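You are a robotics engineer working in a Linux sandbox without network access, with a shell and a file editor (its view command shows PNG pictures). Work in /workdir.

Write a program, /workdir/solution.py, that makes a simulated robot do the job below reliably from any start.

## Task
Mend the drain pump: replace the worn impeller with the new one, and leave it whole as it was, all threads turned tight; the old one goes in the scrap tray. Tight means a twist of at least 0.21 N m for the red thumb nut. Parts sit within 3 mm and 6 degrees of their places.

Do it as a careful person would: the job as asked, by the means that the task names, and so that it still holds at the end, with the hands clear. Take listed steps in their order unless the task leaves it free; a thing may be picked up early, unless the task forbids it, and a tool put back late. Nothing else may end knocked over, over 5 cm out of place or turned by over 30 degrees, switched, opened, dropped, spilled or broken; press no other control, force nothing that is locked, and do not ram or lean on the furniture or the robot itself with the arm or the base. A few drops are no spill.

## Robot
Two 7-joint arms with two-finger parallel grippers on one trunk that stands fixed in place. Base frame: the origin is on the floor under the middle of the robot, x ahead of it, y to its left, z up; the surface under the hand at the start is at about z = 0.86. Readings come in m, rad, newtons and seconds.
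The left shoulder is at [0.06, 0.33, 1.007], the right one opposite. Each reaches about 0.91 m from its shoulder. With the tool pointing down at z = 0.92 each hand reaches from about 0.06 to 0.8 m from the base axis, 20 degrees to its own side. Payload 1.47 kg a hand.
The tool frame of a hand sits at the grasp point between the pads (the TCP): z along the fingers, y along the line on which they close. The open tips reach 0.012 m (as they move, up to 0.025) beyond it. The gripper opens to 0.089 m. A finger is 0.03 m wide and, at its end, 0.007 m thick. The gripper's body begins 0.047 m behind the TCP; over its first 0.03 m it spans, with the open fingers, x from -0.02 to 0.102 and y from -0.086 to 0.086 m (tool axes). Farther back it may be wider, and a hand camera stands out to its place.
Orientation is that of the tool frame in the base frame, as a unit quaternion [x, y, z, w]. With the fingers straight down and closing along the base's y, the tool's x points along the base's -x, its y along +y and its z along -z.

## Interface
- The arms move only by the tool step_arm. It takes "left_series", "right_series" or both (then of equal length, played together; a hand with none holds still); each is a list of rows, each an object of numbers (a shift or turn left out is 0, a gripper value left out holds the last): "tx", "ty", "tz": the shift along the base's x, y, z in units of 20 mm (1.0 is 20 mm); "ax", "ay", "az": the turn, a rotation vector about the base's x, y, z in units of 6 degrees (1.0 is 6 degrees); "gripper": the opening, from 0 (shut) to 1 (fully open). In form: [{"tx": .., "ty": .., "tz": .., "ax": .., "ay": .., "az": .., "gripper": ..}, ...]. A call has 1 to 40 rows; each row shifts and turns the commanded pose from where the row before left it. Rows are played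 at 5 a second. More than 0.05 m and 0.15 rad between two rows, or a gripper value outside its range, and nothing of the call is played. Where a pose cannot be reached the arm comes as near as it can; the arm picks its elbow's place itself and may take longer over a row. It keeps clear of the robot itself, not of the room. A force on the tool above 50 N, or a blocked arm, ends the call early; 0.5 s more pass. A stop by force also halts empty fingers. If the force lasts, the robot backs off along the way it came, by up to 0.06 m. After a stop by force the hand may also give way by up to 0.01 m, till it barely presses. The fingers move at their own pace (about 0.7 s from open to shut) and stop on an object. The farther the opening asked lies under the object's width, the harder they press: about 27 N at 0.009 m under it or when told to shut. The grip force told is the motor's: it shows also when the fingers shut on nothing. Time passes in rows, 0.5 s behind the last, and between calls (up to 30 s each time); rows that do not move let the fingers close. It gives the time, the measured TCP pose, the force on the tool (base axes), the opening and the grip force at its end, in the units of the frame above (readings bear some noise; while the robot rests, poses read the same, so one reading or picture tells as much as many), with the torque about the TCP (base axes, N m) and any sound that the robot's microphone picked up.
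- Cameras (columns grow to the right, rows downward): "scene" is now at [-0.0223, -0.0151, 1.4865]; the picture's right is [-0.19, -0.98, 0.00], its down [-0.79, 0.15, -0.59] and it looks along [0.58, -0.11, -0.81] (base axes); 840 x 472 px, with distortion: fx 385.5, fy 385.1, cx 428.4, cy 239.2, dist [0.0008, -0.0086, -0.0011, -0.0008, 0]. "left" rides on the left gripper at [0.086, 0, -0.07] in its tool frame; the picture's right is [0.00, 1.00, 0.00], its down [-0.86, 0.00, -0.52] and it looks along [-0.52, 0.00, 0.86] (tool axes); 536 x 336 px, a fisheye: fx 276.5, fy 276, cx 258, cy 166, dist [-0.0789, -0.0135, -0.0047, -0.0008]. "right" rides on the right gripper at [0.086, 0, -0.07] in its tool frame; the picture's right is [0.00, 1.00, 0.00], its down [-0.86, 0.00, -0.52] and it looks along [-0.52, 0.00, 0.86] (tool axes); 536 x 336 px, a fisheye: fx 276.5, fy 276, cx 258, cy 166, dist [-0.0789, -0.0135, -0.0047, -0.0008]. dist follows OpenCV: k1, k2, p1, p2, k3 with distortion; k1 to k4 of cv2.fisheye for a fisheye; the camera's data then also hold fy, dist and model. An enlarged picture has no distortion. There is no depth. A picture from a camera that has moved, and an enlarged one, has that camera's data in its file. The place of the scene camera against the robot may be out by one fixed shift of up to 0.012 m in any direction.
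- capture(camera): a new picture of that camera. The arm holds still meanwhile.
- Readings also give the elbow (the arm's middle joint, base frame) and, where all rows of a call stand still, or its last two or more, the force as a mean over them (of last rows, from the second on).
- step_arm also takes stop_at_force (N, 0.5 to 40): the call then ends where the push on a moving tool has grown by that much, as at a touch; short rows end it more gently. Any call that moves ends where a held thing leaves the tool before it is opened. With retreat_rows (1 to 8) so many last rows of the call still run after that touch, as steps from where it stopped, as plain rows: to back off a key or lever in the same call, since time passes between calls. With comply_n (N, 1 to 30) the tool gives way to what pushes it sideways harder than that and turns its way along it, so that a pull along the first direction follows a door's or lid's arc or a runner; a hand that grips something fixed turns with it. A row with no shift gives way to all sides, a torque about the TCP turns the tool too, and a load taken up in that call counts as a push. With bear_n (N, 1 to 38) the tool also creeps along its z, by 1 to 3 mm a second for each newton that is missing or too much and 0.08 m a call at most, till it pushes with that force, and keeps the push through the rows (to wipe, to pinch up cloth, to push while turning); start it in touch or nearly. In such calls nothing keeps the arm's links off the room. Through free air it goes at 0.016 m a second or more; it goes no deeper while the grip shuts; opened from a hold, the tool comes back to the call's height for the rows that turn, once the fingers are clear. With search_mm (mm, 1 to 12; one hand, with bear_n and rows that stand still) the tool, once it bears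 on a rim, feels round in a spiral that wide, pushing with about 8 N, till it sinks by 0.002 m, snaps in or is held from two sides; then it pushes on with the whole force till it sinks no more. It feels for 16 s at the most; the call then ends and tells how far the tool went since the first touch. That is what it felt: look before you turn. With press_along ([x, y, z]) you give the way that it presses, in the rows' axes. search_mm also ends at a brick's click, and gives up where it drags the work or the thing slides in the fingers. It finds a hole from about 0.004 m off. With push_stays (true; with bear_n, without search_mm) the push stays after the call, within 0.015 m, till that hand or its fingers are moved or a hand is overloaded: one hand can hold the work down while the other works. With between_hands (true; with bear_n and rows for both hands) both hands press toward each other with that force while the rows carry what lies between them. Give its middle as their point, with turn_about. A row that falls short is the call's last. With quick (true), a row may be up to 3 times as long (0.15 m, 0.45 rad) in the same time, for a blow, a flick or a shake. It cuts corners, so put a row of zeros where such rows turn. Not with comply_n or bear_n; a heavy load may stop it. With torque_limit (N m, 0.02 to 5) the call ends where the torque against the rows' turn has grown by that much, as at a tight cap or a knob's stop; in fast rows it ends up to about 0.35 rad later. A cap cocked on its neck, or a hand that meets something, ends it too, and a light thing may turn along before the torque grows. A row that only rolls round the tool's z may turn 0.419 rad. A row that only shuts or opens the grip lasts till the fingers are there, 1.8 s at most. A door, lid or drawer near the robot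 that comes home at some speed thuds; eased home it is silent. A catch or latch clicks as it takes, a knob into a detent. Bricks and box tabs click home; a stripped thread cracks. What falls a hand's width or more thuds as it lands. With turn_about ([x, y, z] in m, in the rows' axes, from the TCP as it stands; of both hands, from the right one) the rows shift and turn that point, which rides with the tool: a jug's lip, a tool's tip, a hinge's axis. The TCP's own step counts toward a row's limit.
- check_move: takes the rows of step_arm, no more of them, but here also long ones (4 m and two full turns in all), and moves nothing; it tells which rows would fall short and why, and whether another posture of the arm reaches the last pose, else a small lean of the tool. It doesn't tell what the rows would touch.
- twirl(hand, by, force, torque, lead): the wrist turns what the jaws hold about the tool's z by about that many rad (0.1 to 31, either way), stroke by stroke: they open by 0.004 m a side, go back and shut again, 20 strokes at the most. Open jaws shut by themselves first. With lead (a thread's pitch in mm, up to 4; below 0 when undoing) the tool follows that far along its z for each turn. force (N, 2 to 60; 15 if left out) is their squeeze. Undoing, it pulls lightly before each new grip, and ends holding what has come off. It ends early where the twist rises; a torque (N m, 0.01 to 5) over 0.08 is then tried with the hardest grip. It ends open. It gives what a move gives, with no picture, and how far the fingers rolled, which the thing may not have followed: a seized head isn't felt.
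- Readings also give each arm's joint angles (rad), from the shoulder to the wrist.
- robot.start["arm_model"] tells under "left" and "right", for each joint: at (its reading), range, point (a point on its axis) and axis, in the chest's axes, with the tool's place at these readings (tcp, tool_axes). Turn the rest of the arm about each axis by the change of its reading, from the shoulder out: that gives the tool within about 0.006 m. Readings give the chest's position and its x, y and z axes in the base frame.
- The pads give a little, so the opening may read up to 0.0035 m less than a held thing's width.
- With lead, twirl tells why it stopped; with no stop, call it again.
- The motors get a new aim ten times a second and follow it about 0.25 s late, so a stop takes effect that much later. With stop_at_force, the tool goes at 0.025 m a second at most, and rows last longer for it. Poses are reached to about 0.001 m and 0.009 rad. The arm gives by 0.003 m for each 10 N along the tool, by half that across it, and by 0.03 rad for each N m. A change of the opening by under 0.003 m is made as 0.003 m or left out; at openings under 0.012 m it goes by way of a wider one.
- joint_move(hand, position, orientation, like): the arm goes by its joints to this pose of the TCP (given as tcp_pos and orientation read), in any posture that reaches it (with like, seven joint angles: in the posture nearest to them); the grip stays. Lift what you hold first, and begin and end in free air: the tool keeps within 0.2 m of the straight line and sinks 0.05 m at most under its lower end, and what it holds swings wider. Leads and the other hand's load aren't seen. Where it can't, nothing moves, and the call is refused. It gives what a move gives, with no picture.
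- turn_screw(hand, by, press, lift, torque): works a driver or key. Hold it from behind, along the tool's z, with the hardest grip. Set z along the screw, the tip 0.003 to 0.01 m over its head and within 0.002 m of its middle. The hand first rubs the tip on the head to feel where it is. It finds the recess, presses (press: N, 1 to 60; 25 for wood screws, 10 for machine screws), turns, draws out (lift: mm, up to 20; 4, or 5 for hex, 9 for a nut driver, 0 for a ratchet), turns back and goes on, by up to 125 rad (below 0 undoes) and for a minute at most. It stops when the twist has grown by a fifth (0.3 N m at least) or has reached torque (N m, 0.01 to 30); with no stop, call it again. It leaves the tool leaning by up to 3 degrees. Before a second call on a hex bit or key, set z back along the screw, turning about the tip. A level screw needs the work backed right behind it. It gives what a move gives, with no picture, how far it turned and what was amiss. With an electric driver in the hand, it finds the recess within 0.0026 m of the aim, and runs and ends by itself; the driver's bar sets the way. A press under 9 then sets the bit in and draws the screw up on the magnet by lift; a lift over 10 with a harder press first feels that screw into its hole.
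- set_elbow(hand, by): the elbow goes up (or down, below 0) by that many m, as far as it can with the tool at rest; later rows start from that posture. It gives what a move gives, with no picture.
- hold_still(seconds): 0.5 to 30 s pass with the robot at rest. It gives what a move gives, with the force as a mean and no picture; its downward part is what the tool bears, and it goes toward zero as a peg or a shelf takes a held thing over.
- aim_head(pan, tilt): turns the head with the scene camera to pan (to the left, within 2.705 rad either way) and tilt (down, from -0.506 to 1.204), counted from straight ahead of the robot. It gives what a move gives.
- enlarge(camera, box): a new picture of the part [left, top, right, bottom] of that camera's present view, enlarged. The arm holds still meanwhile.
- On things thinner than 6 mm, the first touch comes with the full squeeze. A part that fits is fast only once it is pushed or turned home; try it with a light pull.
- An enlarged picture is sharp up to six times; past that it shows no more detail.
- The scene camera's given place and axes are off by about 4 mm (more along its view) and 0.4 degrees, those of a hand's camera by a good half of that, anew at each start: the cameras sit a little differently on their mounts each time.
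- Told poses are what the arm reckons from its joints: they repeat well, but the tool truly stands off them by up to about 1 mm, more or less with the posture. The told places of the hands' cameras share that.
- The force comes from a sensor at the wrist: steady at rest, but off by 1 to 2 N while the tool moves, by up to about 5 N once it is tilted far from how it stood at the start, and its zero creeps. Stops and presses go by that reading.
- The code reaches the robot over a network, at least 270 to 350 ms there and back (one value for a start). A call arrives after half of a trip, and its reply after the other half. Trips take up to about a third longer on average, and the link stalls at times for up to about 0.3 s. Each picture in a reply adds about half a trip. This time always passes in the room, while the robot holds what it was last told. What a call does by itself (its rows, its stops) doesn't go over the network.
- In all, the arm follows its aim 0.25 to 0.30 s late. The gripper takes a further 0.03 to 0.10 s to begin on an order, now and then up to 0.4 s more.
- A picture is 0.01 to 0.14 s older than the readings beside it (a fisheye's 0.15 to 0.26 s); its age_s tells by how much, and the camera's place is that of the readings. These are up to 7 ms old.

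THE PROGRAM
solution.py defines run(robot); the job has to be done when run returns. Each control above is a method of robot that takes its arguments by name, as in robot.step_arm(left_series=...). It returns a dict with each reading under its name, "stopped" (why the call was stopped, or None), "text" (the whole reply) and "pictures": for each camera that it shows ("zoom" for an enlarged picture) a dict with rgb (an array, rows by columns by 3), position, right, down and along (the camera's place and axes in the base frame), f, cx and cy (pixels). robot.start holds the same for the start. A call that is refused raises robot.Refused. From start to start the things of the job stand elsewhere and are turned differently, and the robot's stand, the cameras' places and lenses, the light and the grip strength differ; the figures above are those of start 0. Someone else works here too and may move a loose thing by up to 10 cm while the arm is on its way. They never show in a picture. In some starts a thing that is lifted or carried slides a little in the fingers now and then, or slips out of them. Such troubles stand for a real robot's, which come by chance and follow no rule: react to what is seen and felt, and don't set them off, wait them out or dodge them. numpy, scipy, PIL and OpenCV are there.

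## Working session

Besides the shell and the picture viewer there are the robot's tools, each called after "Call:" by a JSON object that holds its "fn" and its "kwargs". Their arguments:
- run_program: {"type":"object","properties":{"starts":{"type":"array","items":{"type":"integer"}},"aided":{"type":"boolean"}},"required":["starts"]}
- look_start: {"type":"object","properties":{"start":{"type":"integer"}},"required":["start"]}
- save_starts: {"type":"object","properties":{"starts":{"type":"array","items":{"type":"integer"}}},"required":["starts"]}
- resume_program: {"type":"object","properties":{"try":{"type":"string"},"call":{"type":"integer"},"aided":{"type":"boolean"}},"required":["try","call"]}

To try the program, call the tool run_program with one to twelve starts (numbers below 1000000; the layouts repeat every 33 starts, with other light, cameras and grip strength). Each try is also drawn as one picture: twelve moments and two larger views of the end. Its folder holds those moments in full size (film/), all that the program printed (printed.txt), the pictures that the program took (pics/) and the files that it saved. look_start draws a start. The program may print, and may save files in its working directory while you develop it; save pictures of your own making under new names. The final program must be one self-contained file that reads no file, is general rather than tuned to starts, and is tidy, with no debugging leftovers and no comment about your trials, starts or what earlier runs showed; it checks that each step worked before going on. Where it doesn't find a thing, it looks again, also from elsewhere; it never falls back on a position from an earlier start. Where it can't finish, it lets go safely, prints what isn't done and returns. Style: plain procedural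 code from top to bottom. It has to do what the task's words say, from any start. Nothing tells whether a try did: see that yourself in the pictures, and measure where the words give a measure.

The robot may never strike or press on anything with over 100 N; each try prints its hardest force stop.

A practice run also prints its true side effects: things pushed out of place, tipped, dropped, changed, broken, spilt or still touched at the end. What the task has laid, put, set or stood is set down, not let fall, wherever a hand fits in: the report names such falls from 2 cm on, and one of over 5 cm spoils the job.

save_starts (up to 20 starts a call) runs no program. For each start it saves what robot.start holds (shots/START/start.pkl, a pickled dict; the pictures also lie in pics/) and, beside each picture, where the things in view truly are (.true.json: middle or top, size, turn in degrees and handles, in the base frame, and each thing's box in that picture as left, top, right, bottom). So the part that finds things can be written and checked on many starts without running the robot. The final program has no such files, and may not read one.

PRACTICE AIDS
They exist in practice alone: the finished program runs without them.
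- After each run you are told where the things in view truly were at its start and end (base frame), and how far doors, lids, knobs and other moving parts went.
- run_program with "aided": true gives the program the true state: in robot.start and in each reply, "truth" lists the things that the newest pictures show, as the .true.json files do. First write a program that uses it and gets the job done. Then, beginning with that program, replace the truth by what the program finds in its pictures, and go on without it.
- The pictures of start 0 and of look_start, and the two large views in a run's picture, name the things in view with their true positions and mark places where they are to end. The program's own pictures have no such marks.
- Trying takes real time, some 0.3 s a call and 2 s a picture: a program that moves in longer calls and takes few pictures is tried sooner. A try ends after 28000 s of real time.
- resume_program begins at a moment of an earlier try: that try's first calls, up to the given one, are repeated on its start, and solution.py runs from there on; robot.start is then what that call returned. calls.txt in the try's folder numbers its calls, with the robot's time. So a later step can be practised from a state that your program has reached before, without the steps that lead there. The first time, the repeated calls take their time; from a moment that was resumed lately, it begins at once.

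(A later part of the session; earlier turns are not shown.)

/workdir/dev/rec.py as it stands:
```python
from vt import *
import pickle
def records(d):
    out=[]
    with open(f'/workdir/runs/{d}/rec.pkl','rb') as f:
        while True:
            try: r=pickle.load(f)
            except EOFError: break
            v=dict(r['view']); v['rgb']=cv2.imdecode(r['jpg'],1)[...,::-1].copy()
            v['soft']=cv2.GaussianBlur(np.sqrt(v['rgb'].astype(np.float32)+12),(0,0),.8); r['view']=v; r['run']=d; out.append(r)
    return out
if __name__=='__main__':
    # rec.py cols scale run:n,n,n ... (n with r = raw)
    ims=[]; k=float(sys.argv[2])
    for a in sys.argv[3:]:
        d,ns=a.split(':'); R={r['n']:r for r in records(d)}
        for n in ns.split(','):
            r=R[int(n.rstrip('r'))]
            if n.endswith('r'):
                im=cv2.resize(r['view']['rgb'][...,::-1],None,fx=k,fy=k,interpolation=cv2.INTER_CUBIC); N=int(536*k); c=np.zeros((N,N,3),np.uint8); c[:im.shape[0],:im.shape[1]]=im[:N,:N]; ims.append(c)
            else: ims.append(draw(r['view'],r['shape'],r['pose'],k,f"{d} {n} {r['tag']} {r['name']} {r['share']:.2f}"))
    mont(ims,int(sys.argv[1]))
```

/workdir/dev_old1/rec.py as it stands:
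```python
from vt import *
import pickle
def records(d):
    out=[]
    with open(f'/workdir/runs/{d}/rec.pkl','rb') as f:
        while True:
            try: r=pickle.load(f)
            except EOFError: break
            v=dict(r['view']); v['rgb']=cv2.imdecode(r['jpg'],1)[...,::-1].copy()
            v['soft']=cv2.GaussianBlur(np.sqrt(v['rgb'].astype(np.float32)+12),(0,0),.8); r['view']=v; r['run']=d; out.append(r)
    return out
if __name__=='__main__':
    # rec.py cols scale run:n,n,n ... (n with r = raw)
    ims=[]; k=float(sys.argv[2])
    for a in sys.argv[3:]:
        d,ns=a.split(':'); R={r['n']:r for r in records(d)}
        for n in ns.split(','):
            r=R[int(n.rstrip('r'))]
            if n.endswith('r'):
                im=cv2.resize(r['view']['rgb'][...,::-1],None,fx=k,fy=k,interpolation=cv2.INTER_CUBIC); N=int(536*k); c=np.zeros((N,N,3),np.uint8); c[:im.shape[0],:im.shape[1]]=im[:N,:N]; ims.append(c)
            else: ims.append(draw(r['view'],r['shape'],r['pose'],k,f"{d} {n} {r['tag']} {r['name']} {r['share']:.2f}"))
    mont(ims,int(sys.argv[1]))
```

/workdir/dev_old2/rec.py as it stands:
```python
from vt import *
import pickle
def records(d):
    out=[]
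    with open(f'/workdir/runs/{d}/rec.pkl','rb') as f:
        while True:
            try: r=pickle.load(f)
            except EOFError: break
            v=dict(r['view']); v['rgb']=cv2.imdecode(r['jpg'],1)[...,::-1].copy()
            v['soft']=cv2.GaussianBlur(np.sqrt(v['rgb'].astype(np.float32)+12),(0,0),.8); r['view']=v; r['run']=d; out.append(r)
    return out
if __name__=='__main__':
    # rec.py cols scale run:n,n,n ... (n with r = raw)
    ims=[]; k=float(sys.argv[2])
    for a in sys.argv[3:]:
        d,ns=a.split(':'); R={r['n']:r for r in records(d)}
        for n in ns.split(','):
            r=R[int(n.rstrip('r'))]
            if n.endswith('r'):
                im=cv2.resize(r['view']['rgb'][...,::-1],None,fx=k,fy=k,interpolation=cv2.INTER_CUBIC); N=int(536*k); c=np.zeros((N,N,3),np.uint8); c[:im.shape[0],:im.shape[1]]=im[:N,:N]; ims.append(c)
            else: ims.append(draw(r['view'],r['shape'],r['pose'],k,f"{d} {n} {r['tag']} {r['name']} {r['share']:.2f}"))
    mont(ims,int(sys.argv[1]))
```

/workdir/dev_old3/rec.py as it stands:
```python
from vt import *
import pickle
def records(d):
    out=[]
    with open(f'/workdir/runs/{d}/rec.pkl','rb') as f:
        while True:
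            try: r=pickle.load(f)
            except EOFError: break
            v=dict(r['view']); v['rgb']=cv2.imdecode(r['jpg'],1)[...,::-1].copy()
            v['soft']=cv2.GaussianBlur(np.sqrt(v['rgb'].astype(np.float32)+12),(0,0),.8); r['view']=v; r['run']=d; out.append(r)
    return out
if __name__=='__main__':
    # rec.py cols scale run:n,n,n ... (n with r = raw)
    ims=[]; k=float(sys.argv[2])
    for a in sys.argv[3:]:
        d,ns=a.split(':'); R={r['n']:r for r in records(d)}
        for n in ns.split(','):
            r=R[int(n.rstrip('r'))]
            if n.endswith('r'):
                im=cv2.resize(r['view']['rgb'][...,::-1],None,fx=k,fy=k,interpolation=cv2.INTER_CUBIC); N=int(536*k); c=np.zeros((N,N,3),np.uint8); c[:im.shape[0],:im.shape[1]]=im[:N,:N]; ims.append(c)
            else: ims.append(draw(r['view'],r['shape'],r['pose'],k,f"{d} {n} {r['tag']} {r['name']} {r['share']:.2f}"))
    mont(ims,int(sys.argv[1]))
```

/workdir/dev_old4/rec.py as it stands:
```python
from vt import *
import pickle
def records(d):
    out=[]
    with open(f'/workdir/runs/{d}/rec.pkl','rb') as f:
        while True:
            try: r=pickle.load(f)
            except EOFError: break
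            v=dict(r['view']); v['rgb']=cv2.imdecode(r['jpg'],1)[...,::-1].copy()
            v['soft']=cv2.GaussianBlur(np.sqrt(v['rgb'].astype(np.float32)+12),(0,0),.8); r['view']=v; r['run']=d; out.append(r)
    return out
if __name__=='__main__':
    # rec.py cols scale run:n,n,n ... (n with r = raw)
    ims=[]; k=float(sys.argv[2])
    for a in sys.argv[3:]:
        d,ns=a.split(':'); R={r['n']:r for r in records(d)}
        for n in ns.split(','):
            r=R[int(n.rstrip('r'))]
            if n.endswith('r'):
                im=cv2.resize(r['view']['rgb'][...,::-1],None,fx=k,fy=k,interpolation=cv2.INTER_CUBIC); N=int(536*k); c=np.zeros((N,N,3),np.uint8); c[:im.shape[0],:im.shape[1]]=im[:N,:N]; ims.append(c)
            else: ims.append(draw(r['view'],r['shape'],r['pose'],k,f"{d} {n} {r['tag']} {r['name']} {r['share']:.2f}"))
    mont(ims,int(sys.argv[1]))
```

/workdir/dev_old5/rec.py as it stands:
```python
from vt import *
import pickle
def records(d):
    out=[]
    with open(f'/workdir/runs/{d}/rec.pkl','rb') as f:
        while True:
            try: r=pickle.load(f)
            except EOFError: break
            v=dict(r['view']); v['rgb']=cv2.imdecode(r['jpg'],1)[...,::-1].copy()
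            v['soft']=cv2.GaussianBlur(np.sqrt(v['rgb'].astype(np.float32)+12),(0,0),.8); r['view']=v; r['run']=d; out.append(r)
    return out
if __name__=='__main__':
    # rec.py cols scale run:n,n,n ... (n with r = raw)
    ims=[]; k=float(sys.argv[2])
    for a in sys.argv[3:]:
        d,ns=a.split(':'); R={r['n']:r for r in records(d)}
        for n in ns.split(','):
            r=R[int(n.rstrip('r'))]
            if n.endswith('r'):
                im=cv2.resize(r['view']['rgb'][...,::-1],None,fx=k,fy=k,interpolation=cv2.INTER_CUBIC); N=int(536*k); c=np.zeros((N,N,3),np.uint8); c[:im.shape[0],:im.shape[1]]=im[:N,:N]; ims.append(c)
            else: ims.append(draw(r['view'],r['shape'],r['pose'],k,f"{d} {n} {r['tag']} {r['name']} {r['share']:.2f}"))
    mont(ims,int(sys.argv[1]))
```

```bash
cd /workdir; sed -n '/step 10/,$p' runs/038_start252/log.txt | head -34 | cut -c1-185; cd dev; python rec.py 3 0.8 038_start252:63r,65r 038_start284:58r,63r,70r 038_start267:66r
```

```text
===== step 10 screw on the second nut calls=418 t=944.1 wall=1466
  [419] t=949 r n=15 p=[404.5, -276.2, 1090.1] yaw=119.1 e=[-0.1, -0.2, 0.1] F=[-0.9, 0.3, 0.7] T=[-0.02, -0.11, 0.01] g=38.4  
  <61> glance second nut share=1.00 at=[405.1, -276.7, 860.4] yaw=-13.8 tilt=0.0 err=[1.1, -0.7, 0.4] dyaw=84.2 truetilt=0
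  [421] t=951 r n=2 p=[406.0, -277.0, 1049.6] yaw=118.8 e=[0.9, -0.3, -0.4] F=[-0.7, 0.6, 0.4] T=[-0.05, -0.09, 0.0] g=38.4  
  [422] t=957 r n=24 p=[405.8, -276.7, 932.1] yaw=118.8 e=[0.7, 0.0, 0.1] F=[-0.5, 0.4, 0.9] T=[-0.03, -0.07, 0.0] g=38.4 {'stop_at_force': 8} 
  <62> glance second nut share=0.03 at=[404.7, -277.5, 860.0] yaw=-13.8 tilt=0.0 err=[-89.3, 28.5, -0.0] dyaw=84.2 truetilt=0
  [424] t=962 r n=18 p=[376.1, -281.0, 1140.8] yaw=8.5 e=[0.7, 0.3, 0.8] F=[-0.5, 0.3, 0.4] T=[-0.03, -0.05, 0.0] g=38.4  
  <63> scan second nut share=0.85 at=[494.3, -306.2, 859.0] yaw=-13.8 tilt=0.0 err=[0.3, -0.2, -1.0] dyaw=84.2 truetilt=0
  [426] t=967 r n=16 p=[494.8, -306.4, 1050.4] yaw=119.2 e=[0.5, -0.2, 0.4] F=[-1.0, 0.7, 1.1] T=[-0.09, -0.13, 0.0] g=38.4  
  [427] t=972 r n=24 p=[494.7, -306.3, 952.7] yaw=119.1 e=[0.0, 0.0, 0.0] F=[-0.9, 0.3, 0.8] T=[-0.02, -0.13, 0.01] g=38.4 {'stop_at_force': 8} stopped in row 22 (right hand): the force
!!!!! TROUBLE screw on the second nut the right hand did not get where it should ['screw_on:1403', 'fetch:1226', 'pick_up:1173', 'find:1038', 'travel:619', 'go:606']
  [428] t=974 r n=2 p=[495.0, -306.4, 953.1] yaw=119.1 e=[0.3, -0.1, 0.4] F=[-1.2, 0.1, 0.9] T=[0.01, -0.18, 0.0] g=38.4  
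  [429] t=980 r n=10 p=[495.1, -306.5, 1089.5] yaw=119.1 e=[0.4, -0.2, -0.5] F=[-1.0, 0.2, 0.5] T=[-0.01, -0.13, 0.0] g=38.4 {'stop_at_force': 12} 
  [430] t=981 r n=1 p=[495.3, -306.5, 1089.9] yaw=119.0 e=[1.0, -0.3, -0.1] F=[-1.0, 0.0, 0.8] T=[0.0, -0.14, 0.0] g=38.4  
  <64> glance second nut share=0.97 at=[494.2, -306.9, 860.2] yaw=-13.8 tilt=0.0 err=[0.2, -0.9, 0.2] dyaw=84.2 truetilt=0
  [432] t=983 r n=1 p=[493.9, -306.5, 1051.2] yaw=118.5 e=[-0.3, 0.4, 1.2] F=[-1.1, 0.1, 1.0] T=[0.0, -0.15, -0.02] g=38.4  
  [433] t=989 r n=24 p=[493.9, -306.1, 934.2] yaw=118.9 e=[-0.3, 0.8, 2.2] F=[-1.6, 2.0, 3.5] T=[-0.17, -0.29, -0.03] g=38.0 {'stop_at_force': 8} 
  <65> glance second nut share=0.99 at=[494.1, -306.7, 860.1] yaw=-13.8 tilt=0.0 err=[0.1, -0.7, 0.1] dyaw=84.2 truetilt=0
  [435] t=990 r n=1 p=[494.7, -306.4, 913.3] yaw=118.8 e=[0.6, 0.3, 2.3] F=[-3.5, 1.5, 5.8] T=[-0.11, -0.53, -0.12] g=38.0  
  [436] t=992 r n=6 p=[494.6, -306.4, 908.7] yaw=118.8 e=[0.0, 0.0, 0.0] F=[-1.3, 0.3, 0.6] T=[-0.03, -0.14, -0.02] g=38.4 {'stop_at_force': 6} stopped in row 3 (right hand): the force 
!!!!! TROUBLE screw on the second nut the fingers met something on their way down ['screw_on:1403', 'fetch:1226', 'pick_up:1174', 'reach_down:1149']
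  [437] t=993 r n=2 p=[493.6, -307.1, 909.2] yaw=118.8 e=[-1.0, -0.7, 0.5] F=[-0.9, 0.5, 0.7] T=[-0.06, -0.13, 0.0] g=38.4  
  [438] t=1002 r n=13 p=[493.8, -307.3, 1089.6] yaw=118.9 e=[-0.8, -0.9, -0.4] F=[-0.6, 0.4, 0.6] T=[-0.04, -0.08, 0.0] g=38.4 {'stop_at_force': 12} 
  [439] t=1003 r n=1 p=[493.8, -307.3, 1089.6] yaw=118.8 e=[-0.3, -0.6, -0.4] F=[-0.9, 0.6, 0.6] T=[-0.08, -0.13, 0.0] g=38.4  
  <66> glance second nut share=1.00 at=[494.3, -306.6, 860.5] yaw=-13.8 tilt=0.0 err=[0.3, -0.6, 0.5] dyaw=84.2 truetilt=0
  [441] t=1004 r n=1 p=[494.7, -306.0, 1050.4] yaw=118.8 e=[0.4, 0.6, 0.4] F=[-0.9, 0.4, 1.0] T=[-0.05, -0.1, 0.0] g=38.4  
  [442] t=1010 r n=24 p=[494.7, -306.2, 931.8] yaw=118.8 e=[0.4, 0.4, -0.2] F=[-0.7, 0.6, 0.6] T=[-0.08, -0.08, 0.01] g=38.4 {'stop_at_force': 8} 
  <67> glance second nut share=1.00 at=[494.4, -307.0, 860.3] yaw=-13.8 tilt=0.0 err=[0.4, -1.0, 0.3] dyaw=84.2 truetilt=0
  [444] t=1012 r n=1 p=[494.3, -307.2, 911.9] yaw=118.8 e=[-0.1, -0.2, 0.9] F=[-0.8, 0.2, 0.9] T=[-0.01, -0.11, 0.01] g=38.4  
  [445] t=1014 r n=5 p=[495.2, -307.4, 905.3] yaw=118.8 e=[0.0, 0.0, 0.0] F=[-1.0, 0.8, 0.4] T=[-0.09, -0.13, 0.0] g=38.4 {'stop_at_force': 6} stopped in row 4 (right hand): the force o
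!!!!! TROUBLE screw on the second nut the fingers met something on their way down ['screw_on:1403', 'fetch:1226', 'pick_up:1174', 'reach_down:1149']
  [446] t=1015 r n=2 p=[494.8, -307.2, 905.6] yaw=119.3 e=[-0.4, 0.2, 0.3] F=[-0.9, 0.6, 0.3] T=[-0.07, -0.12, 0.0] g=38.4  
  [447] t=1024 r n=13 p=[494.0, -307.2, 1089.7] yaw=119.3 e=[-1.2, 0.2, -0.3] F=[-1.4, 0.4, 0.0] T=[-0.05, -0.19, 0.0] g=38.4 {'stop_at_force': 12} 
  [448] t=1025 r n=1 p=[494.2, -305.6, 1090.2] yaw=119.1 e=[-0.2, 1.4, 0.2] F=[-0.7, 0.6, 0.8] T=[-0.03, -0.09, 0.0] g=38.4  
```

View /workdir/tmp/a.png

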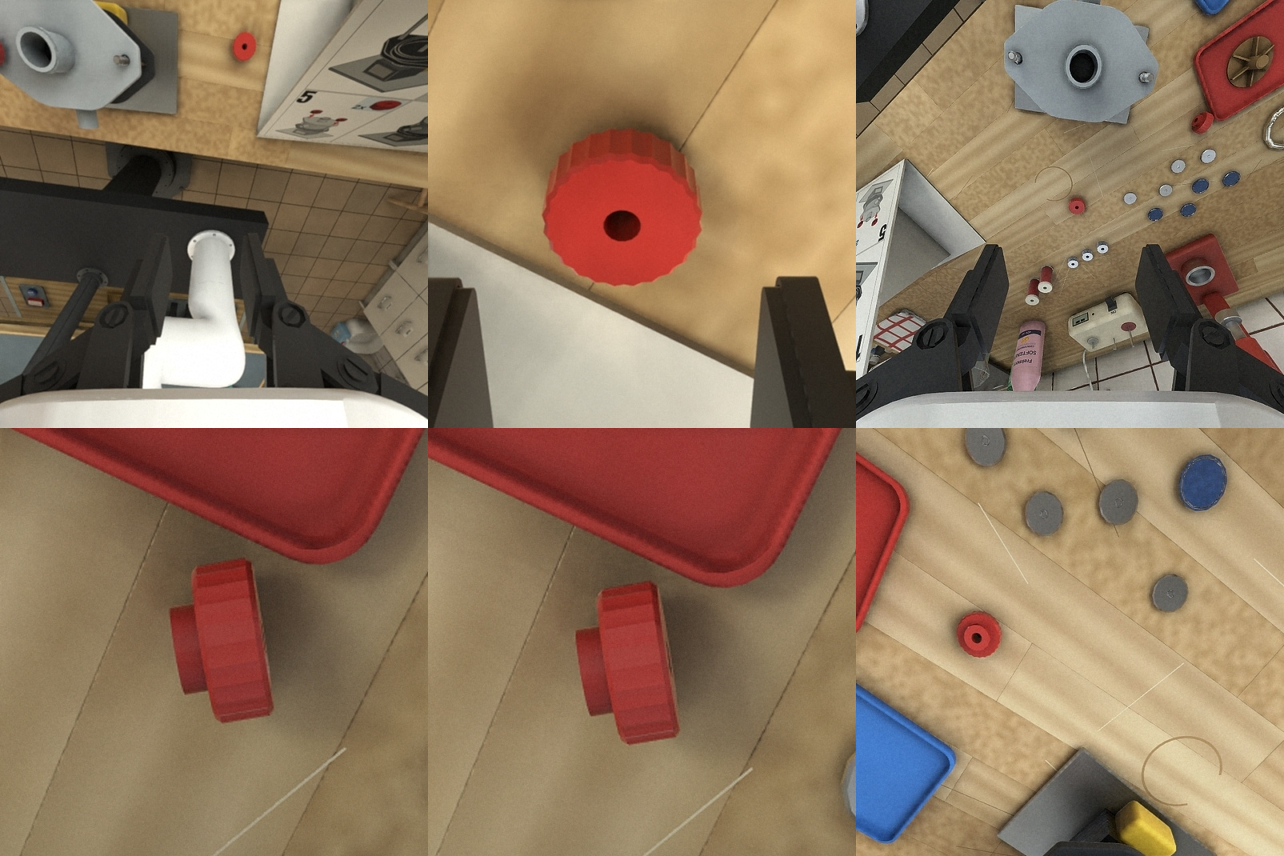

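```bash
cd /workdir; cat dev/p3_fit.py; cat tmp/x3.py; grep -h "fallen" runs/0[23]*/log.txt | grep -v "truetilt=[0-9]$\|truetilt=[12][0-9]$" | awk '{print $3,$4,$NF}' | sed 's/share=[0-9.]*//' | sort | uniq -c; grep -l "fallen strainer.*truetilt=1[0-9][0-9]" runs/*/log.txt
```

```text
# ---------------------------------------------------------------- fitting shapes to pictures

def hidden(points, eye, shape, pose):
    """Which points the solid prisms of a shape hide from the eye."""
    inverse = np.linalg.inv(pose)
    start = apply(inverse, points)
    ray = apply(inverse, eye) - start
    result = np.zeros(len(start), bool)
    for p in shape:
        if not p['solid']:
            continue
        side = np.roll(p['outline'], -1, 0) - p['outline']
        normals = np.stack([side[:, 1], -side[:, 0]], 1) / np.linalg.norm(side, axis=1)[:, None]
        limits = np.append((normals * p['outline']).sum(1), [p['top'], -p['low']]) - 1.5e-4
        normals = np.vstack([np.pad(normals, ((0, 0), (0, 1))), [[0, 0, 1], [0, 0, -1]]])
        rate = ray @ normals.T
        reach = (limits - start @ normals.T) / np.where(abs(rate) < 1e-9, 1e-9, rate)
        enter = np.where(rate < -1e-9, reach, 0).max(1)
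        leave = np.where(rate > -1e-9, reach, 1).min(1)
        result |= enter < leave
    return result


def visible_edges(view, shape, pose, clip=True):
    """Points on the edges that a view shows, and the edges' directions, in the shape's frame."""
    eye = view['pose'][:3, 3]
    local_eye = apply(np.linalg.inv(pose), eye)
    points, directions = [], []
    for p in shape:
        along = np.roll(p['outline'], -1, 0) - np.roll(p['outline'], 1, 0)
        along = np.pad(along / np.linalg.norm(along, axis=1)[:, None], ((0, 0), (0, 1)))
        sight = local_eye[:2] - p['outline']
        facing = (along[:, 1] * sight[:, 0] - along[:, 0] * sight[:, 1]) / (local_eye[2] - p['low'])
        for kind, z, shown in (('near', p['top'], facing > 0), ('far', p['top'], facing <= 0), ('foot', p['low'], facing > 0)):
            if kind in p['edges']:
                points.append(np.pad(p['outline'][shown], ((0, 0), (0, 1)), constant_values=z))
                directions.append(along[shown])
        if 'sides' in p['edges']:
            middle = p['outline'].mean(0)
            radius = np.linalg.norm(p['outline'][0] - middle)
            offset = local_eye[:2] - middle
            distance = np.linalg.norm(offset)
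            if distance > radius + 0.15 * (local_eye[2] - p['top']):
                heights = np.arange(p['top'] - 0.001, p['low'] + 0.001, -0.002)
                for sign in (1, -1):
                    corner = middle + radius * heading(math.atan2(offset[1], offset[0]) + sign * math.acos(radius / distance))
                    points.append(np.array([[*corner, z] for z in heights]))
                    directions.append(np.tile([0, 0, 1.0], (len(heights), 1)))
    points, directions = np.concatenate(points), np.concatenate(directions)
    placed = apply(pose, points)
    seen = in_picture(view, project(view, placed)) | (not clip)
    for blocker, place in [(shape, pose)] + view['blockers']:
        seen &= ~hidden(placed, eye, blocker, place)
    return points[seen], directions[seen]


def find_edges(view, shape, pose, width):
    """For each visible edge point, the picture's edge that lies within a width (m) across it."""
    points, directions = visible_edges(view, shape, pose)
    if len(points) < 8:
        return None
    placed = apply(pose, points)
    pixels = project(view, placed)
    along = project(view, apply(pose, points + 1e-4 * directions)) - pixels
    along /= np.linalg.norm(along, axis=1)[:, None] + 1e-12
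    across = along[:, ::-1] * [1, -1]
    scale = view['f'] / np.linalg.norm(placed - view['pose'][:3, 3], axis=1).mean()
    reach = max(2.0, width * scale)
    steps = np.arange(-math.ceil(reach + 1), math.ceil(reach + 1) + 0.1, 0.5)
    line = pixels[:, None] + steps[:, None] * across[:, None]
    profile = sum(sample(view['soft'], line + k * along[:, None]) for k in (-2, -1, 0, 1, 2)) / 5
    strength = np.linalg.norm(profile[:, 2:] - profile[:, :-2], axis=2)
    left, middle, right = strength[:, :-2], strength[:, 1:-1], strength[:, 2:]
    steps = steps[2:-2]
    merit = np.where((middle >= left) & (middle > right), np.sqrt(middle), 0) * np.exp(-(steps / reach) ** 2)
    best = (np.arange(len(points)), merit.argmax(1))
    bend = np.maximum(2 * middle[best] - left[best] - right[best], 1e-6)
    shift = steps[best[1]] + np.clip(0.25 * (right[best] - left[best]) / bend, -0.5, 0.5)
    weight = np.clip((merit[best] > 0) * middle[best] / 0.3 - 0.25, 0, 1)
    return dict(view=view, points=points, across=across, found=pixels + shift[:, None] * across,
                weight=weight, scale=scale)


def misfit(edges, pose, view=None):
    """How far, in mm, the shape's edges lie from those found."""
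    pixels = project(view or edges['view'], apply(pose, edges['points']))
    return ((pixels - edges['found']) * edges['across']).sum(1) / edges['scale'] * 1000


def soften(errors, tolerance):
    """Errors rescaled so that large ones count for little."""
    return np.sign(errors) * tolerance * np.sqrt(np.log1p((errors / tolerance) ** 2))


def moved(pose, change):
    return pose @ frame(change[:3], change[3:6])


def fit_pose(views, shape, pose, about, spread, widths=(0.002, 0.001, 0.0006, 0.0006)):
    """The pose near the given one that puts the shape on the pictures' edges, and the share of them that fits.

    spread tells how far the pose may be off along and round the axes of the frame about.
    """
    spread = np.array(spread, float)
    rest = np.linalg.inv(about) @ pose
    change = np.zeros(6)
    for width in widths:
        found = [find_edges(view, shape, moved(about, change) @ rest, width) for view in views]
        found = [edges for edges in found if edges]
        if not found:
            return pose, 0.0
        weight = np.concatenate([edges['weight'] for edges in found])
        gain = weight * math.sqrt(40 * len(found) / len(weight)) / 0.2

        def misses(c):
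            return np.concatenate([misfit(edges, moved(about, c) @ rest) for edges in found])

        change = least_squares(lambda c: np.append(gain * soften(misses(c), width * 300), c / spread),
                               change, x_scale=np.minimum(spread, 0.01), max_nfev=12).x
    close = abs(misses(change)) < max(0.45, 900 / found[0]['scale'])
    return moved(about, change) @ rest, float((close & (weight > 0.2)).sum() / max(len(close), 40 * len(views)))


def best_of(fits):
    return max(fits, key=lambda fit: fit[1], default=(np.eye(4), 0.0))


def fit_mount(views, shape, pose):
    """How a hand camera truly sits on its mount, and the thing's pose, from views of it from several sides."""
    spread = np.array([0.004] * 3 + [0.006] * 3 + [0.02, 0.02, 0.0005, 0.005, 0.005, 0.1])
    change = np.zeros(12)
    for width in (0.006, 0.004, 0.002, 0.001, 0.001, 0.0006, 0.0006):
        for view in views:
            view['pose'] = moved(view['told'], change[:6])
        found = [find_edges(view, shape, moved(pose, change[6:]), width) for view in views]
        found = [edges for edges in found if edges]

        def misses(c):
            return np.concatenate([misfit(e, moved(pose, c[6:]), dict(e['view'], pose=moved(e['view']['told'], c[:6])))
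                                   for e in found])

        weight = np.concatenate([e['weight'] for e in found])
        change = least_squares(lambda c: np.append(2 * weight * soften(misses(c), width * 300), c / spread),
                               change, x_scale=0.003, max_nfev=15).x
    return change[:6], moved(pose, change[6:]), float(((abs(misses(change)) < 0.45) & (weight > 0.2)).mean())

# induced drops (practice only)
_play, _close_on = play, close_on
DROPS = dict(arm=None, done=set(), rng=None)
def close_on(job, hand, name, at):
    _close_on(job, hand, name, at)
    if DROPS['rng'] is None:
        DROPS['rng'] = np.random.default_rng(int(job['robot'].start['pictures']['scene']['rgb'].astype(np.int64).sum()))
    key = (name, name in job['fitted'])
    DROPS['arm'] = None
    if key not in DROPS['done'] and name not in job['lost']:
        DROPS['done'].add(key)
        if DROPS['rng'].random() < 0.4:
            DROPS['arm'] = (tool_pose(job, hand)[2, 3], DROPS['rng'].uniform(0.015, 0.07), key)
def play(job, hand, rows, **options):
    if DROPS['arm'] and job['held'] and job['held']['hand'] == hand:
        z0, h, key = DROPS['arm']
        z = job['aim'][hand][2, 3] + np.cumsum([0.02 * r['tz'] for r in rows])
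        if (z > z0 + h).any():
            k = int((z > z0 + h).argmax()) + 1
            w = PARTS[key[0]]['width']
            DROPS['arm'] = None
            log(f"DROP[{key[0]},{'pump' if key[1] else 'table'},{(z[k - 1] - z0) * 1000:.0f}]")
            rows = rows[:k] + [row(), row(), fingers_to(w + 0.012), row(), fingers_to(w - 0.011)] + rows[k:]
    return _play(job, hand, rows, **options)
     18 first nut truetilt=180
      3 first nut truetilt=90
     12 second nut truetilt=180
      3 second nut truetilt=90
      6 strainer  tilt=0.0
      3 strainer  tilt=0.5
      6 strainer  truetilt=150
runs/030_start157/log.txt
```

```bash
cd /workdir; grep -n "strainer" runs/030_start157/log.txt | grep "<" | head -14 | cut -c1-150; grep -rn "check_move" runs/*/calls.txt | head -3 | cut -c1-300; grep -ln "check_move" runs/*/solution.py dev/*.py | head
```

```text
215:  <20> inspect strainer share=0.76 at=[320.8, -67.1, 931.2] yaw=-74.7 tilt=0.1 err=[-0.2, -0.0, 1.2] dyaw=0.3 truetilt=0
229:  <21> hold strainer share=0.98 at=[444.8, -59.7, 900.0] yaw=-100.4 tilt=0.1 err=[-0.2, 0.3, -0.0] dyaw=0.6 truetilt=0
342:  <43> glance strainer share=0.91 at=[444.4, -59.4, 860.3] yaw=-100.4 tilt=0.0 err=[0.4, 0.6, 0.3] dyaw=0.6 truetilt=0
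345:  <44> glance strainer share=0.94 at=[447.9, -43.1, 860.1] yaw=-100.4 tilt=0.0 err=[-12.1, -49.1, 0.1] dyaw=-0.4 truetilt=0
354:  <45> glance strainer share=0.02 at=[446.0, -43.4, 860.0] yaw=-100.4 tilt=0.0 err=[-14.0, -49.4, 0.0] dyaw=-0.4 truetilt=0
356:  <46> scan strainer share=0.83 at=[459.8, 6.9, 860.2] yaw=-100.4 tilt=0.0 err=[-0.2, 0.9, 0.2] dyaw=-0.4 truetilt=0
358:  <47> glance strainer share=0.92 at=[460.0, 6.5, 860.0] yaw=-100.4 tilt=0.0 err=[-0.1, 0.4, 0.0] dyaw=-0.4 truetilt=0
361:  <48> glance strainer share=0.94 at=[460.0, 6.6, 859.9] yaw=-100.4 tilt=0.1 err=[-0.1, 0.6, -0.1] dyaw=-0.4 truetilt=0
373:  <49> fallen strainer share=0.00 at=[0.0, 0.0, 0.0] yaw=0.0 tilt=0.0 err=[-553.0, 138.0, -860.0] dyaw=171.0 truetilt=150
374:  <50> fallen strainer share=0.00 at=[0.0, 0.0, 0.0] yaw=0.0 tilt=0.0 err=[-553.0, 138.0, -860.0] dyaw=171.0 truetilt=150
375:  <51> fallen strainer share=0.00 at=[0.0, 0.0, 0.0] yaw=0.0 tilt=0.0 err=[-553.0, 138.0, -860.0] dyaw=171.0 truetilt=150
379:  <52> fallen strainer share=0.00 at=[0.0, 0.0, 0.0] yaw=0.0 tilt=0.0 err=[-553.0, 138.0, -860.0] dyaw=171.0 truetilt=150
380:  <53> fallen strainer share=0.00 at=[0.0, 0.0, 0.0] yaw=0.0 tilt=0.0 err=[-553.0, 138.0, -860.0] dyaw=171.0 truetilt=150
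381:  <54> fallen strainer share=0.00 at=[0.0, 0.0, 0.0] yaw=0.0 tilt=0.0 err=[-553.0, 138.0, -860.0] dyaw=171.0 truetilt=150
```

```bash
cd /workdir/dev; python rec.py 3 0.8 030_start157:52r,53r,54r
```

```text
(no output)
```

View /workdir/tmp/a.png

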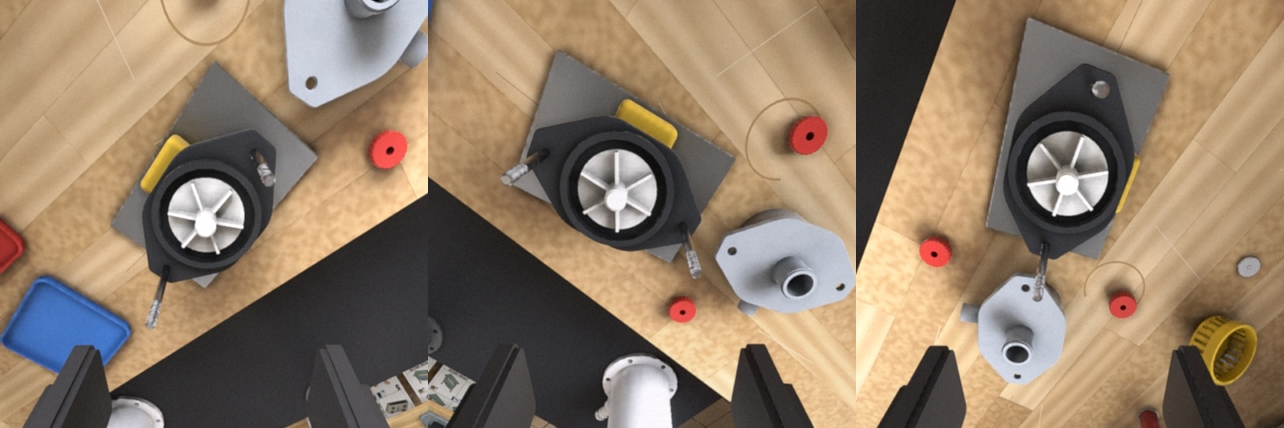

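```bash
cd /workdir; ls; wc -l dev/*.py solution.py; cp -r dev dev_old6; cat dev/p1_geo.py dev/p2_models.py
```

```text
dev
dev_old1
dev_old2
dev_old3
dev_old4
dev_old5
pics
runs
shots
solution.py
start0
tmp
   138 dev/base.py
    19 dev/build.py
    50 dev/cal0.py
    53 dev/debug.py
    59 dev/dims.py
    16 dev/e1.py
    47 dev/e2.py
    22 dev/h1.py
     4 dev/m2.py
    10 dev/m3.py
    19 dev/m4.py
    15 dev/m5.py
    37 dev/m6.py
    20 dev/maps.py
    20 dev/meas.py
   106 dev/p1_geo.py
    99 dev/p2_models.py
   147 dev/p3_fit.py
   107 dev/p4_search.py
   196 dev/p5_motion.py
   179 dev/p6_space.py
   288 dev/p7_look.py
   473 dev/p8_job.py
    16 dev/plan.py
    22 dev/rec.py
    28 dev/sm.py
    27 dev/vt.py
  1650 solution.py
  3867 total
import math

import cv2
import numpy as np
from scipy import ndimage
from scipy.optimize import least_squares
from scipy.spatial.transform import Rotation

TABLE = 0.86
TALL = TABLE + 0.27      # how high unknown large things are taken to stand
TRAVEL = TABLE + 0.23    # the TCP's height for crossing the worktop
HIGH = TABLE + 0.34      # the TCP's height for passing over tall things
SHOULDER = {'left': np.array([0.06, 0.33, 1.007]), 'right': np.array([0.06, -0.33, 1.007])}
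ASIDE = {'left': (0.28, 0.5), 'right': (0.28, -0.52)}
PITCH = 0.001
THREAD = 0.006           # how far over its seat a nut leaves the thread
SLACK = 0.0002           # how far over its seat a nut is left until both are on
TIGHT = 0.21             # the twist, in N m, that a nut has to bear
LEAN = 0.22              # how far the tool may lean to make up for a part that sits aslant in it
SEATED = 0.0025          # the height over its seat up to which a part counts as in its place
GOOD_FIT = 0.55          # the share of a shape's edges that a picture has to show
SURE_FIT = 0.75          # the share at which there is no need to look further
CELL = 0.004
GRID = np.stack(np.meshgrid(np.arange(0.1, 0.9, CELL), np.arange(-0.7, 0.7, CELL), [TABLE], indexing='ij'), -1)[:, :, 0]


# ---------------------------------------------------------------- geometry

def frame(position, turn=(0, 0, 0)):
    """A 4 x 4 pose from a position and a rotation vector."""
    pose = np.eye(4)
    pose[:3, :3] = Rotation.from_rotvec(turn).as_matrix()
    pose[:3, 3] = position
    return pose


def upright(xy, z, yaw=0.0):
    return frame([xy[0], xy[1], z], [0, 0, yaw])


def apply(pose, points):
    return np.asarray(points, float) @ pose[:3, :3].T + pose[:3, 3]


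def wrap(angle, period=2 * math.pi):
    return (angle + period / 2) % period - period / 2


def heading(angle):
    return np.array([math.cos(angle), math.sin(angle)])


def yaw_of(pose):
    return math.atan2(pose[1, 0], pose[0, 0])


def tilt_of(pose):
    return math.acos(min(1.0, abs(pose[2, 2])))


def turned_to(pose, yaw):
    """A pose turned about its own z till it has this yaw."""
    return pose @ upright([0, 0], 0, yaw - yaw_of(pose))


def project(view, points):
    """Pixels of base-frame points in a picture."""
    local = (np.asarray(points, float) - view['pose'][:3, 3]) @ view['pose'][:3, :3]
    x, y, z = local[..., 0], local[..., 1], np.maximum(local[..., 2], 1e-3)
    k = view.get('dist')
    if view.get('model') == 'fisheye':
        r = np.hypot(x, y) + 1e-12
        t = np.arctan2(r, local[..., 2])
        scale = t * (1 + k[0] * t ** 2 + k[1] * t ** 4 + k[2] * t ** 6 + k[3] * t ** 8) / r
    elif k is not None:
        r2 = np.minimum((x * x + y * y) / (z * z), 2.5)
        scale = (1 + k[0] * r2 + k[1] * r2 ** 2) / z
    else:
        scale = 1 / z
    return np.stack([view['f'] * x * scale + view['cx'],
                     view.get('fy', view['f']) * y * scale + view['cy']], -1)


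def sample(image, pixels):
    pixels = np.asarray(pixels, np.float32)
    flat = pixels.reshape(-1, 2)
    spare = -len(flat) % 1024
    grid = np.concatenate([flat, np.zeros((spare, 2), np.float32)]).reshape(-1, 1024, 2)
    values = cv2.remap(image, grid, None, cv2.INTER_LINEAR, borderMode=cv2.BORDER_REPLICATE)
    return values.reshape(-1, *image.shape[2:])[:len(flat)].reshape(*pixels.shape[:-1], *image.shape[2:])


def in_picture(view, pixels, margin=3):
    rows, columns = view['rgb'].shape[:2]
    return ((pixels > margin) & (pixels < [columns - margin, rows - margin])).all(-1)


def make_view(picture):
    """A picture with its camera's pose and a smoothed copy that lifts the shadows."""
    view = dict(picture)
    axes = np.array([picture['right'], picture['down'], picture['along']], float).T
    view['pose'] = frame(picture['position'], Rotation.from_matrix(axes).as_rotvec())
    view['told'] = view['pose']
    view['soft'] = cv2.GaussianBlur(np.sqrt(picture['rgb'].astype(np.float32) + 12), (0, 0), 0.8)
    view['blockers'] = []
    return view


# ---------------------------------------------------------------- shapes of the parts
# A shape is a list of upright convex prisms. Figures are in mm, from the middle of its foot.
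# The cover's spout and the motor's plug are drawn on both sides, so that a half turn changes nothing.

def circle(radius, x=0.0):
    angles = np.linspace(0, 2 * math.pi, max(16, int(3 * radius)), endpoint=False)
    return np.stack([x + radius * np.cos(angles), radius * np.sin(angles)], 1)


def polygon(corners, spacing=3.0):
    corners = np.array(corners, float)
    pieces = []
    for a, b in zip(corners, np.roll(corners, -1, 0)):
        count = max(1, round(np.linalg.norm(b - a) / spacing))
        pieces.append(a + np.outer(np.arange(count) / count, b - a))
    return np.concatenate(pieces)


def mirrored(quarter):
    """The outline that has these corners in each of its four quarters."""
    half = list(quarter) + [(-x, y) for x, y in reversed(quarter)]
    return polygon(half + [(-x, -y) for x, y in half])


def box(x0, x1, y0, y1):
    return np.array([(x1, y0), (x1, y1), (x0, y1), (x0, y0)], float)


def prism(outline, low, top, edges, solid=True):
    return dict(outline=outline / 1000, low=low / 1000, top=top / 1000, edges=edges, solid=solid)


def rim(outline, z, edges='near far'):
    return prism(outline, z, z, edges, False)


def raised(shape, z, x=0.0):
    return [dict(p, outline=p['outline'] + [x, 0], low=p['low'] + z, top=p['top'] + z) for p in shape]


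def vane(angle):
    c, s = heading(angle)
    return polygon(box(9, 25, -1, 1), 2.0) @ np.array([[c, s], [-s, c]])


def fingers(gap):
    """The two fingers in the tool frame, a little oversize."""
    shape = []
    for side in (1, -1):
        for thick, low, top in ((9, -25, 26), (17, -25, 12), (45, -60, -12)):
            near, far = side * (gap * 500 - 0.8), side * (gap * 500 + thick)
            shape.append(prism(box(-16, 16, min(near, far), max(near, far)), low, top, ''))
    return shape


def ring(radius, z, x=0.0):
    return [(x + radius * math.cos(a), radius * math.sin(a), z) for a in np.arange(8) * math.pi / 4 + 0.3]


STUD = 0.053
FLANGE = mirrored([(63.9, 9.9), (32.2, 35.2), (25, 39.3), (17, 40.9)])
NUT = [prism(circle(13.93), 5.85, 14.9, 'far foot'), rim(circle(13.24), 16, 'near'), rim(circle(3), 16)]
COVER = [prism(circle(38.7), 0, 44, 'foot'), prism(box(-11, 11, -61, 61), 12, 34, ''), prism(FLANGE, 44, 48.6, 'near far'),
         rim(circle(3.95, 53), 48.6), rim(circle(3.95, -53), 48.6),
         prism(circle(12.5), 48.6, 76, ''), rim(circle(13), 76), rim(circle(10.25), 76)]
STRAINER = [prism(circle(33.4), 0, 6, 'foot'), prism(circle(31.1), 6, 31.8, 'near far'),
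            prism(circle(8.05), 31.8, 44.5, 'sides'), rim(circle(6.5), 46)]
IMPELLER = [prism(circle(27.1), 0, 3, 'near far foot'), prism(circle(6.95), 3, 24.5, 'far'), rim(circle(5.5), 26, 'near')]
VANES = [rim(vane(k * math.pi / 3), 10) for k in range(6)]
MOTOR = [prism(mirrored([(79.9, 54.9)]), 0, 6, 'near far'), prism(box(-22, 22, -48, 48), 5, 45, ''),
         prism(FLANGE, 64, 68.4, 'near far'), rim(circle(38.6), 77.8), rim(circle(33.85), 77.8), rim(circle(2), 85),
         prism(circle(2.95, 53), 70, 147, 'sides'), rim(circle(2, 53), 148),
         prism(circle(2.95, -53), 70, 147, 'sides'), rim(circle(2, -53), 148)]
TRAY = [rim(mirrored([(60, 42), (57.5, 47.5), (52, 50)]), 12)]

# period: the turn after which a part looks the same, 0 if it is round. hold: the TCP's height over its foot.
# seat: its foot's place in the pump. entry: the height over the seat at which it is clear of the pump.
NUT_FACTS = dict(shape=NUT, colour='red', probes=ring(8, 15), period=0, radius=0.014, height=0.016,
                 hold=0.027, width=0.028, opening=0.038, entry=0.022, side=math.pi / 2)
IMPELLER_FACTS = dict(shape=IMPELLER, probes=ring(20, 4), period=0, radius=0.027, height=0.026,
                      hold=0.037, width=0.014, opening=0.032, entry=0.016, seat=(0, 0, 0.07),
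                      side=0.75 * math.pi)
PARTS = {
    'first nut': dict(NUT_FACTS, seat=(-STUD, 0, 0.127)),
    'second nut': dict(NUT_FACTS, seat=(STUD, 0, 0.127)),
    'cover': dict(shape=COVER, colour='grey', probes=ring(30, 49), period=math.pi, radius=0.065, height=0.076,
                  hold=0.077, width=0.026, opening=0.044, entry=0.027, seat=(0, 0, 0.078), side=math.pi / 2),
    'strainer': dict(shape=STRAINER, colour='yellow', probes=ring(22, 34), period=0, radius=0.034, height=0.046,
                     hold=0.06, width=0.016, opening=0.032, entry=0.027, seat=(0, 0, 0.07), side=0.75 * math.pi),
    'worn impeller': dict(IMPELLER_FACTS, colour='tan'),
    'new impeller': dict(IMPELLER_FACTS, colour='grey', shape=IMPELLER + VANES, period=math.pi / 3),
    'tray': dict(shape=TRAY, colour='red', period=math.pi, radius=0.075, height=0.012,
                 probes=[(x, y, 6) for x in (-48, -24, 0, 24, 48) for y in (-38, -12, 12, 38)]),
    'pump': dict(shape=MOTOR, colour='grey', period=math.pi, radius=0.07, height=0.148,
                 probes=[(x, y, 70) for x in (-42, 42) for y in (-20, 0, 20)] + [(x, y, 6) for x in (-65, 65) for y in (-40, 40)]),
}
NUTS = ('first nut', 'second nut')
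```

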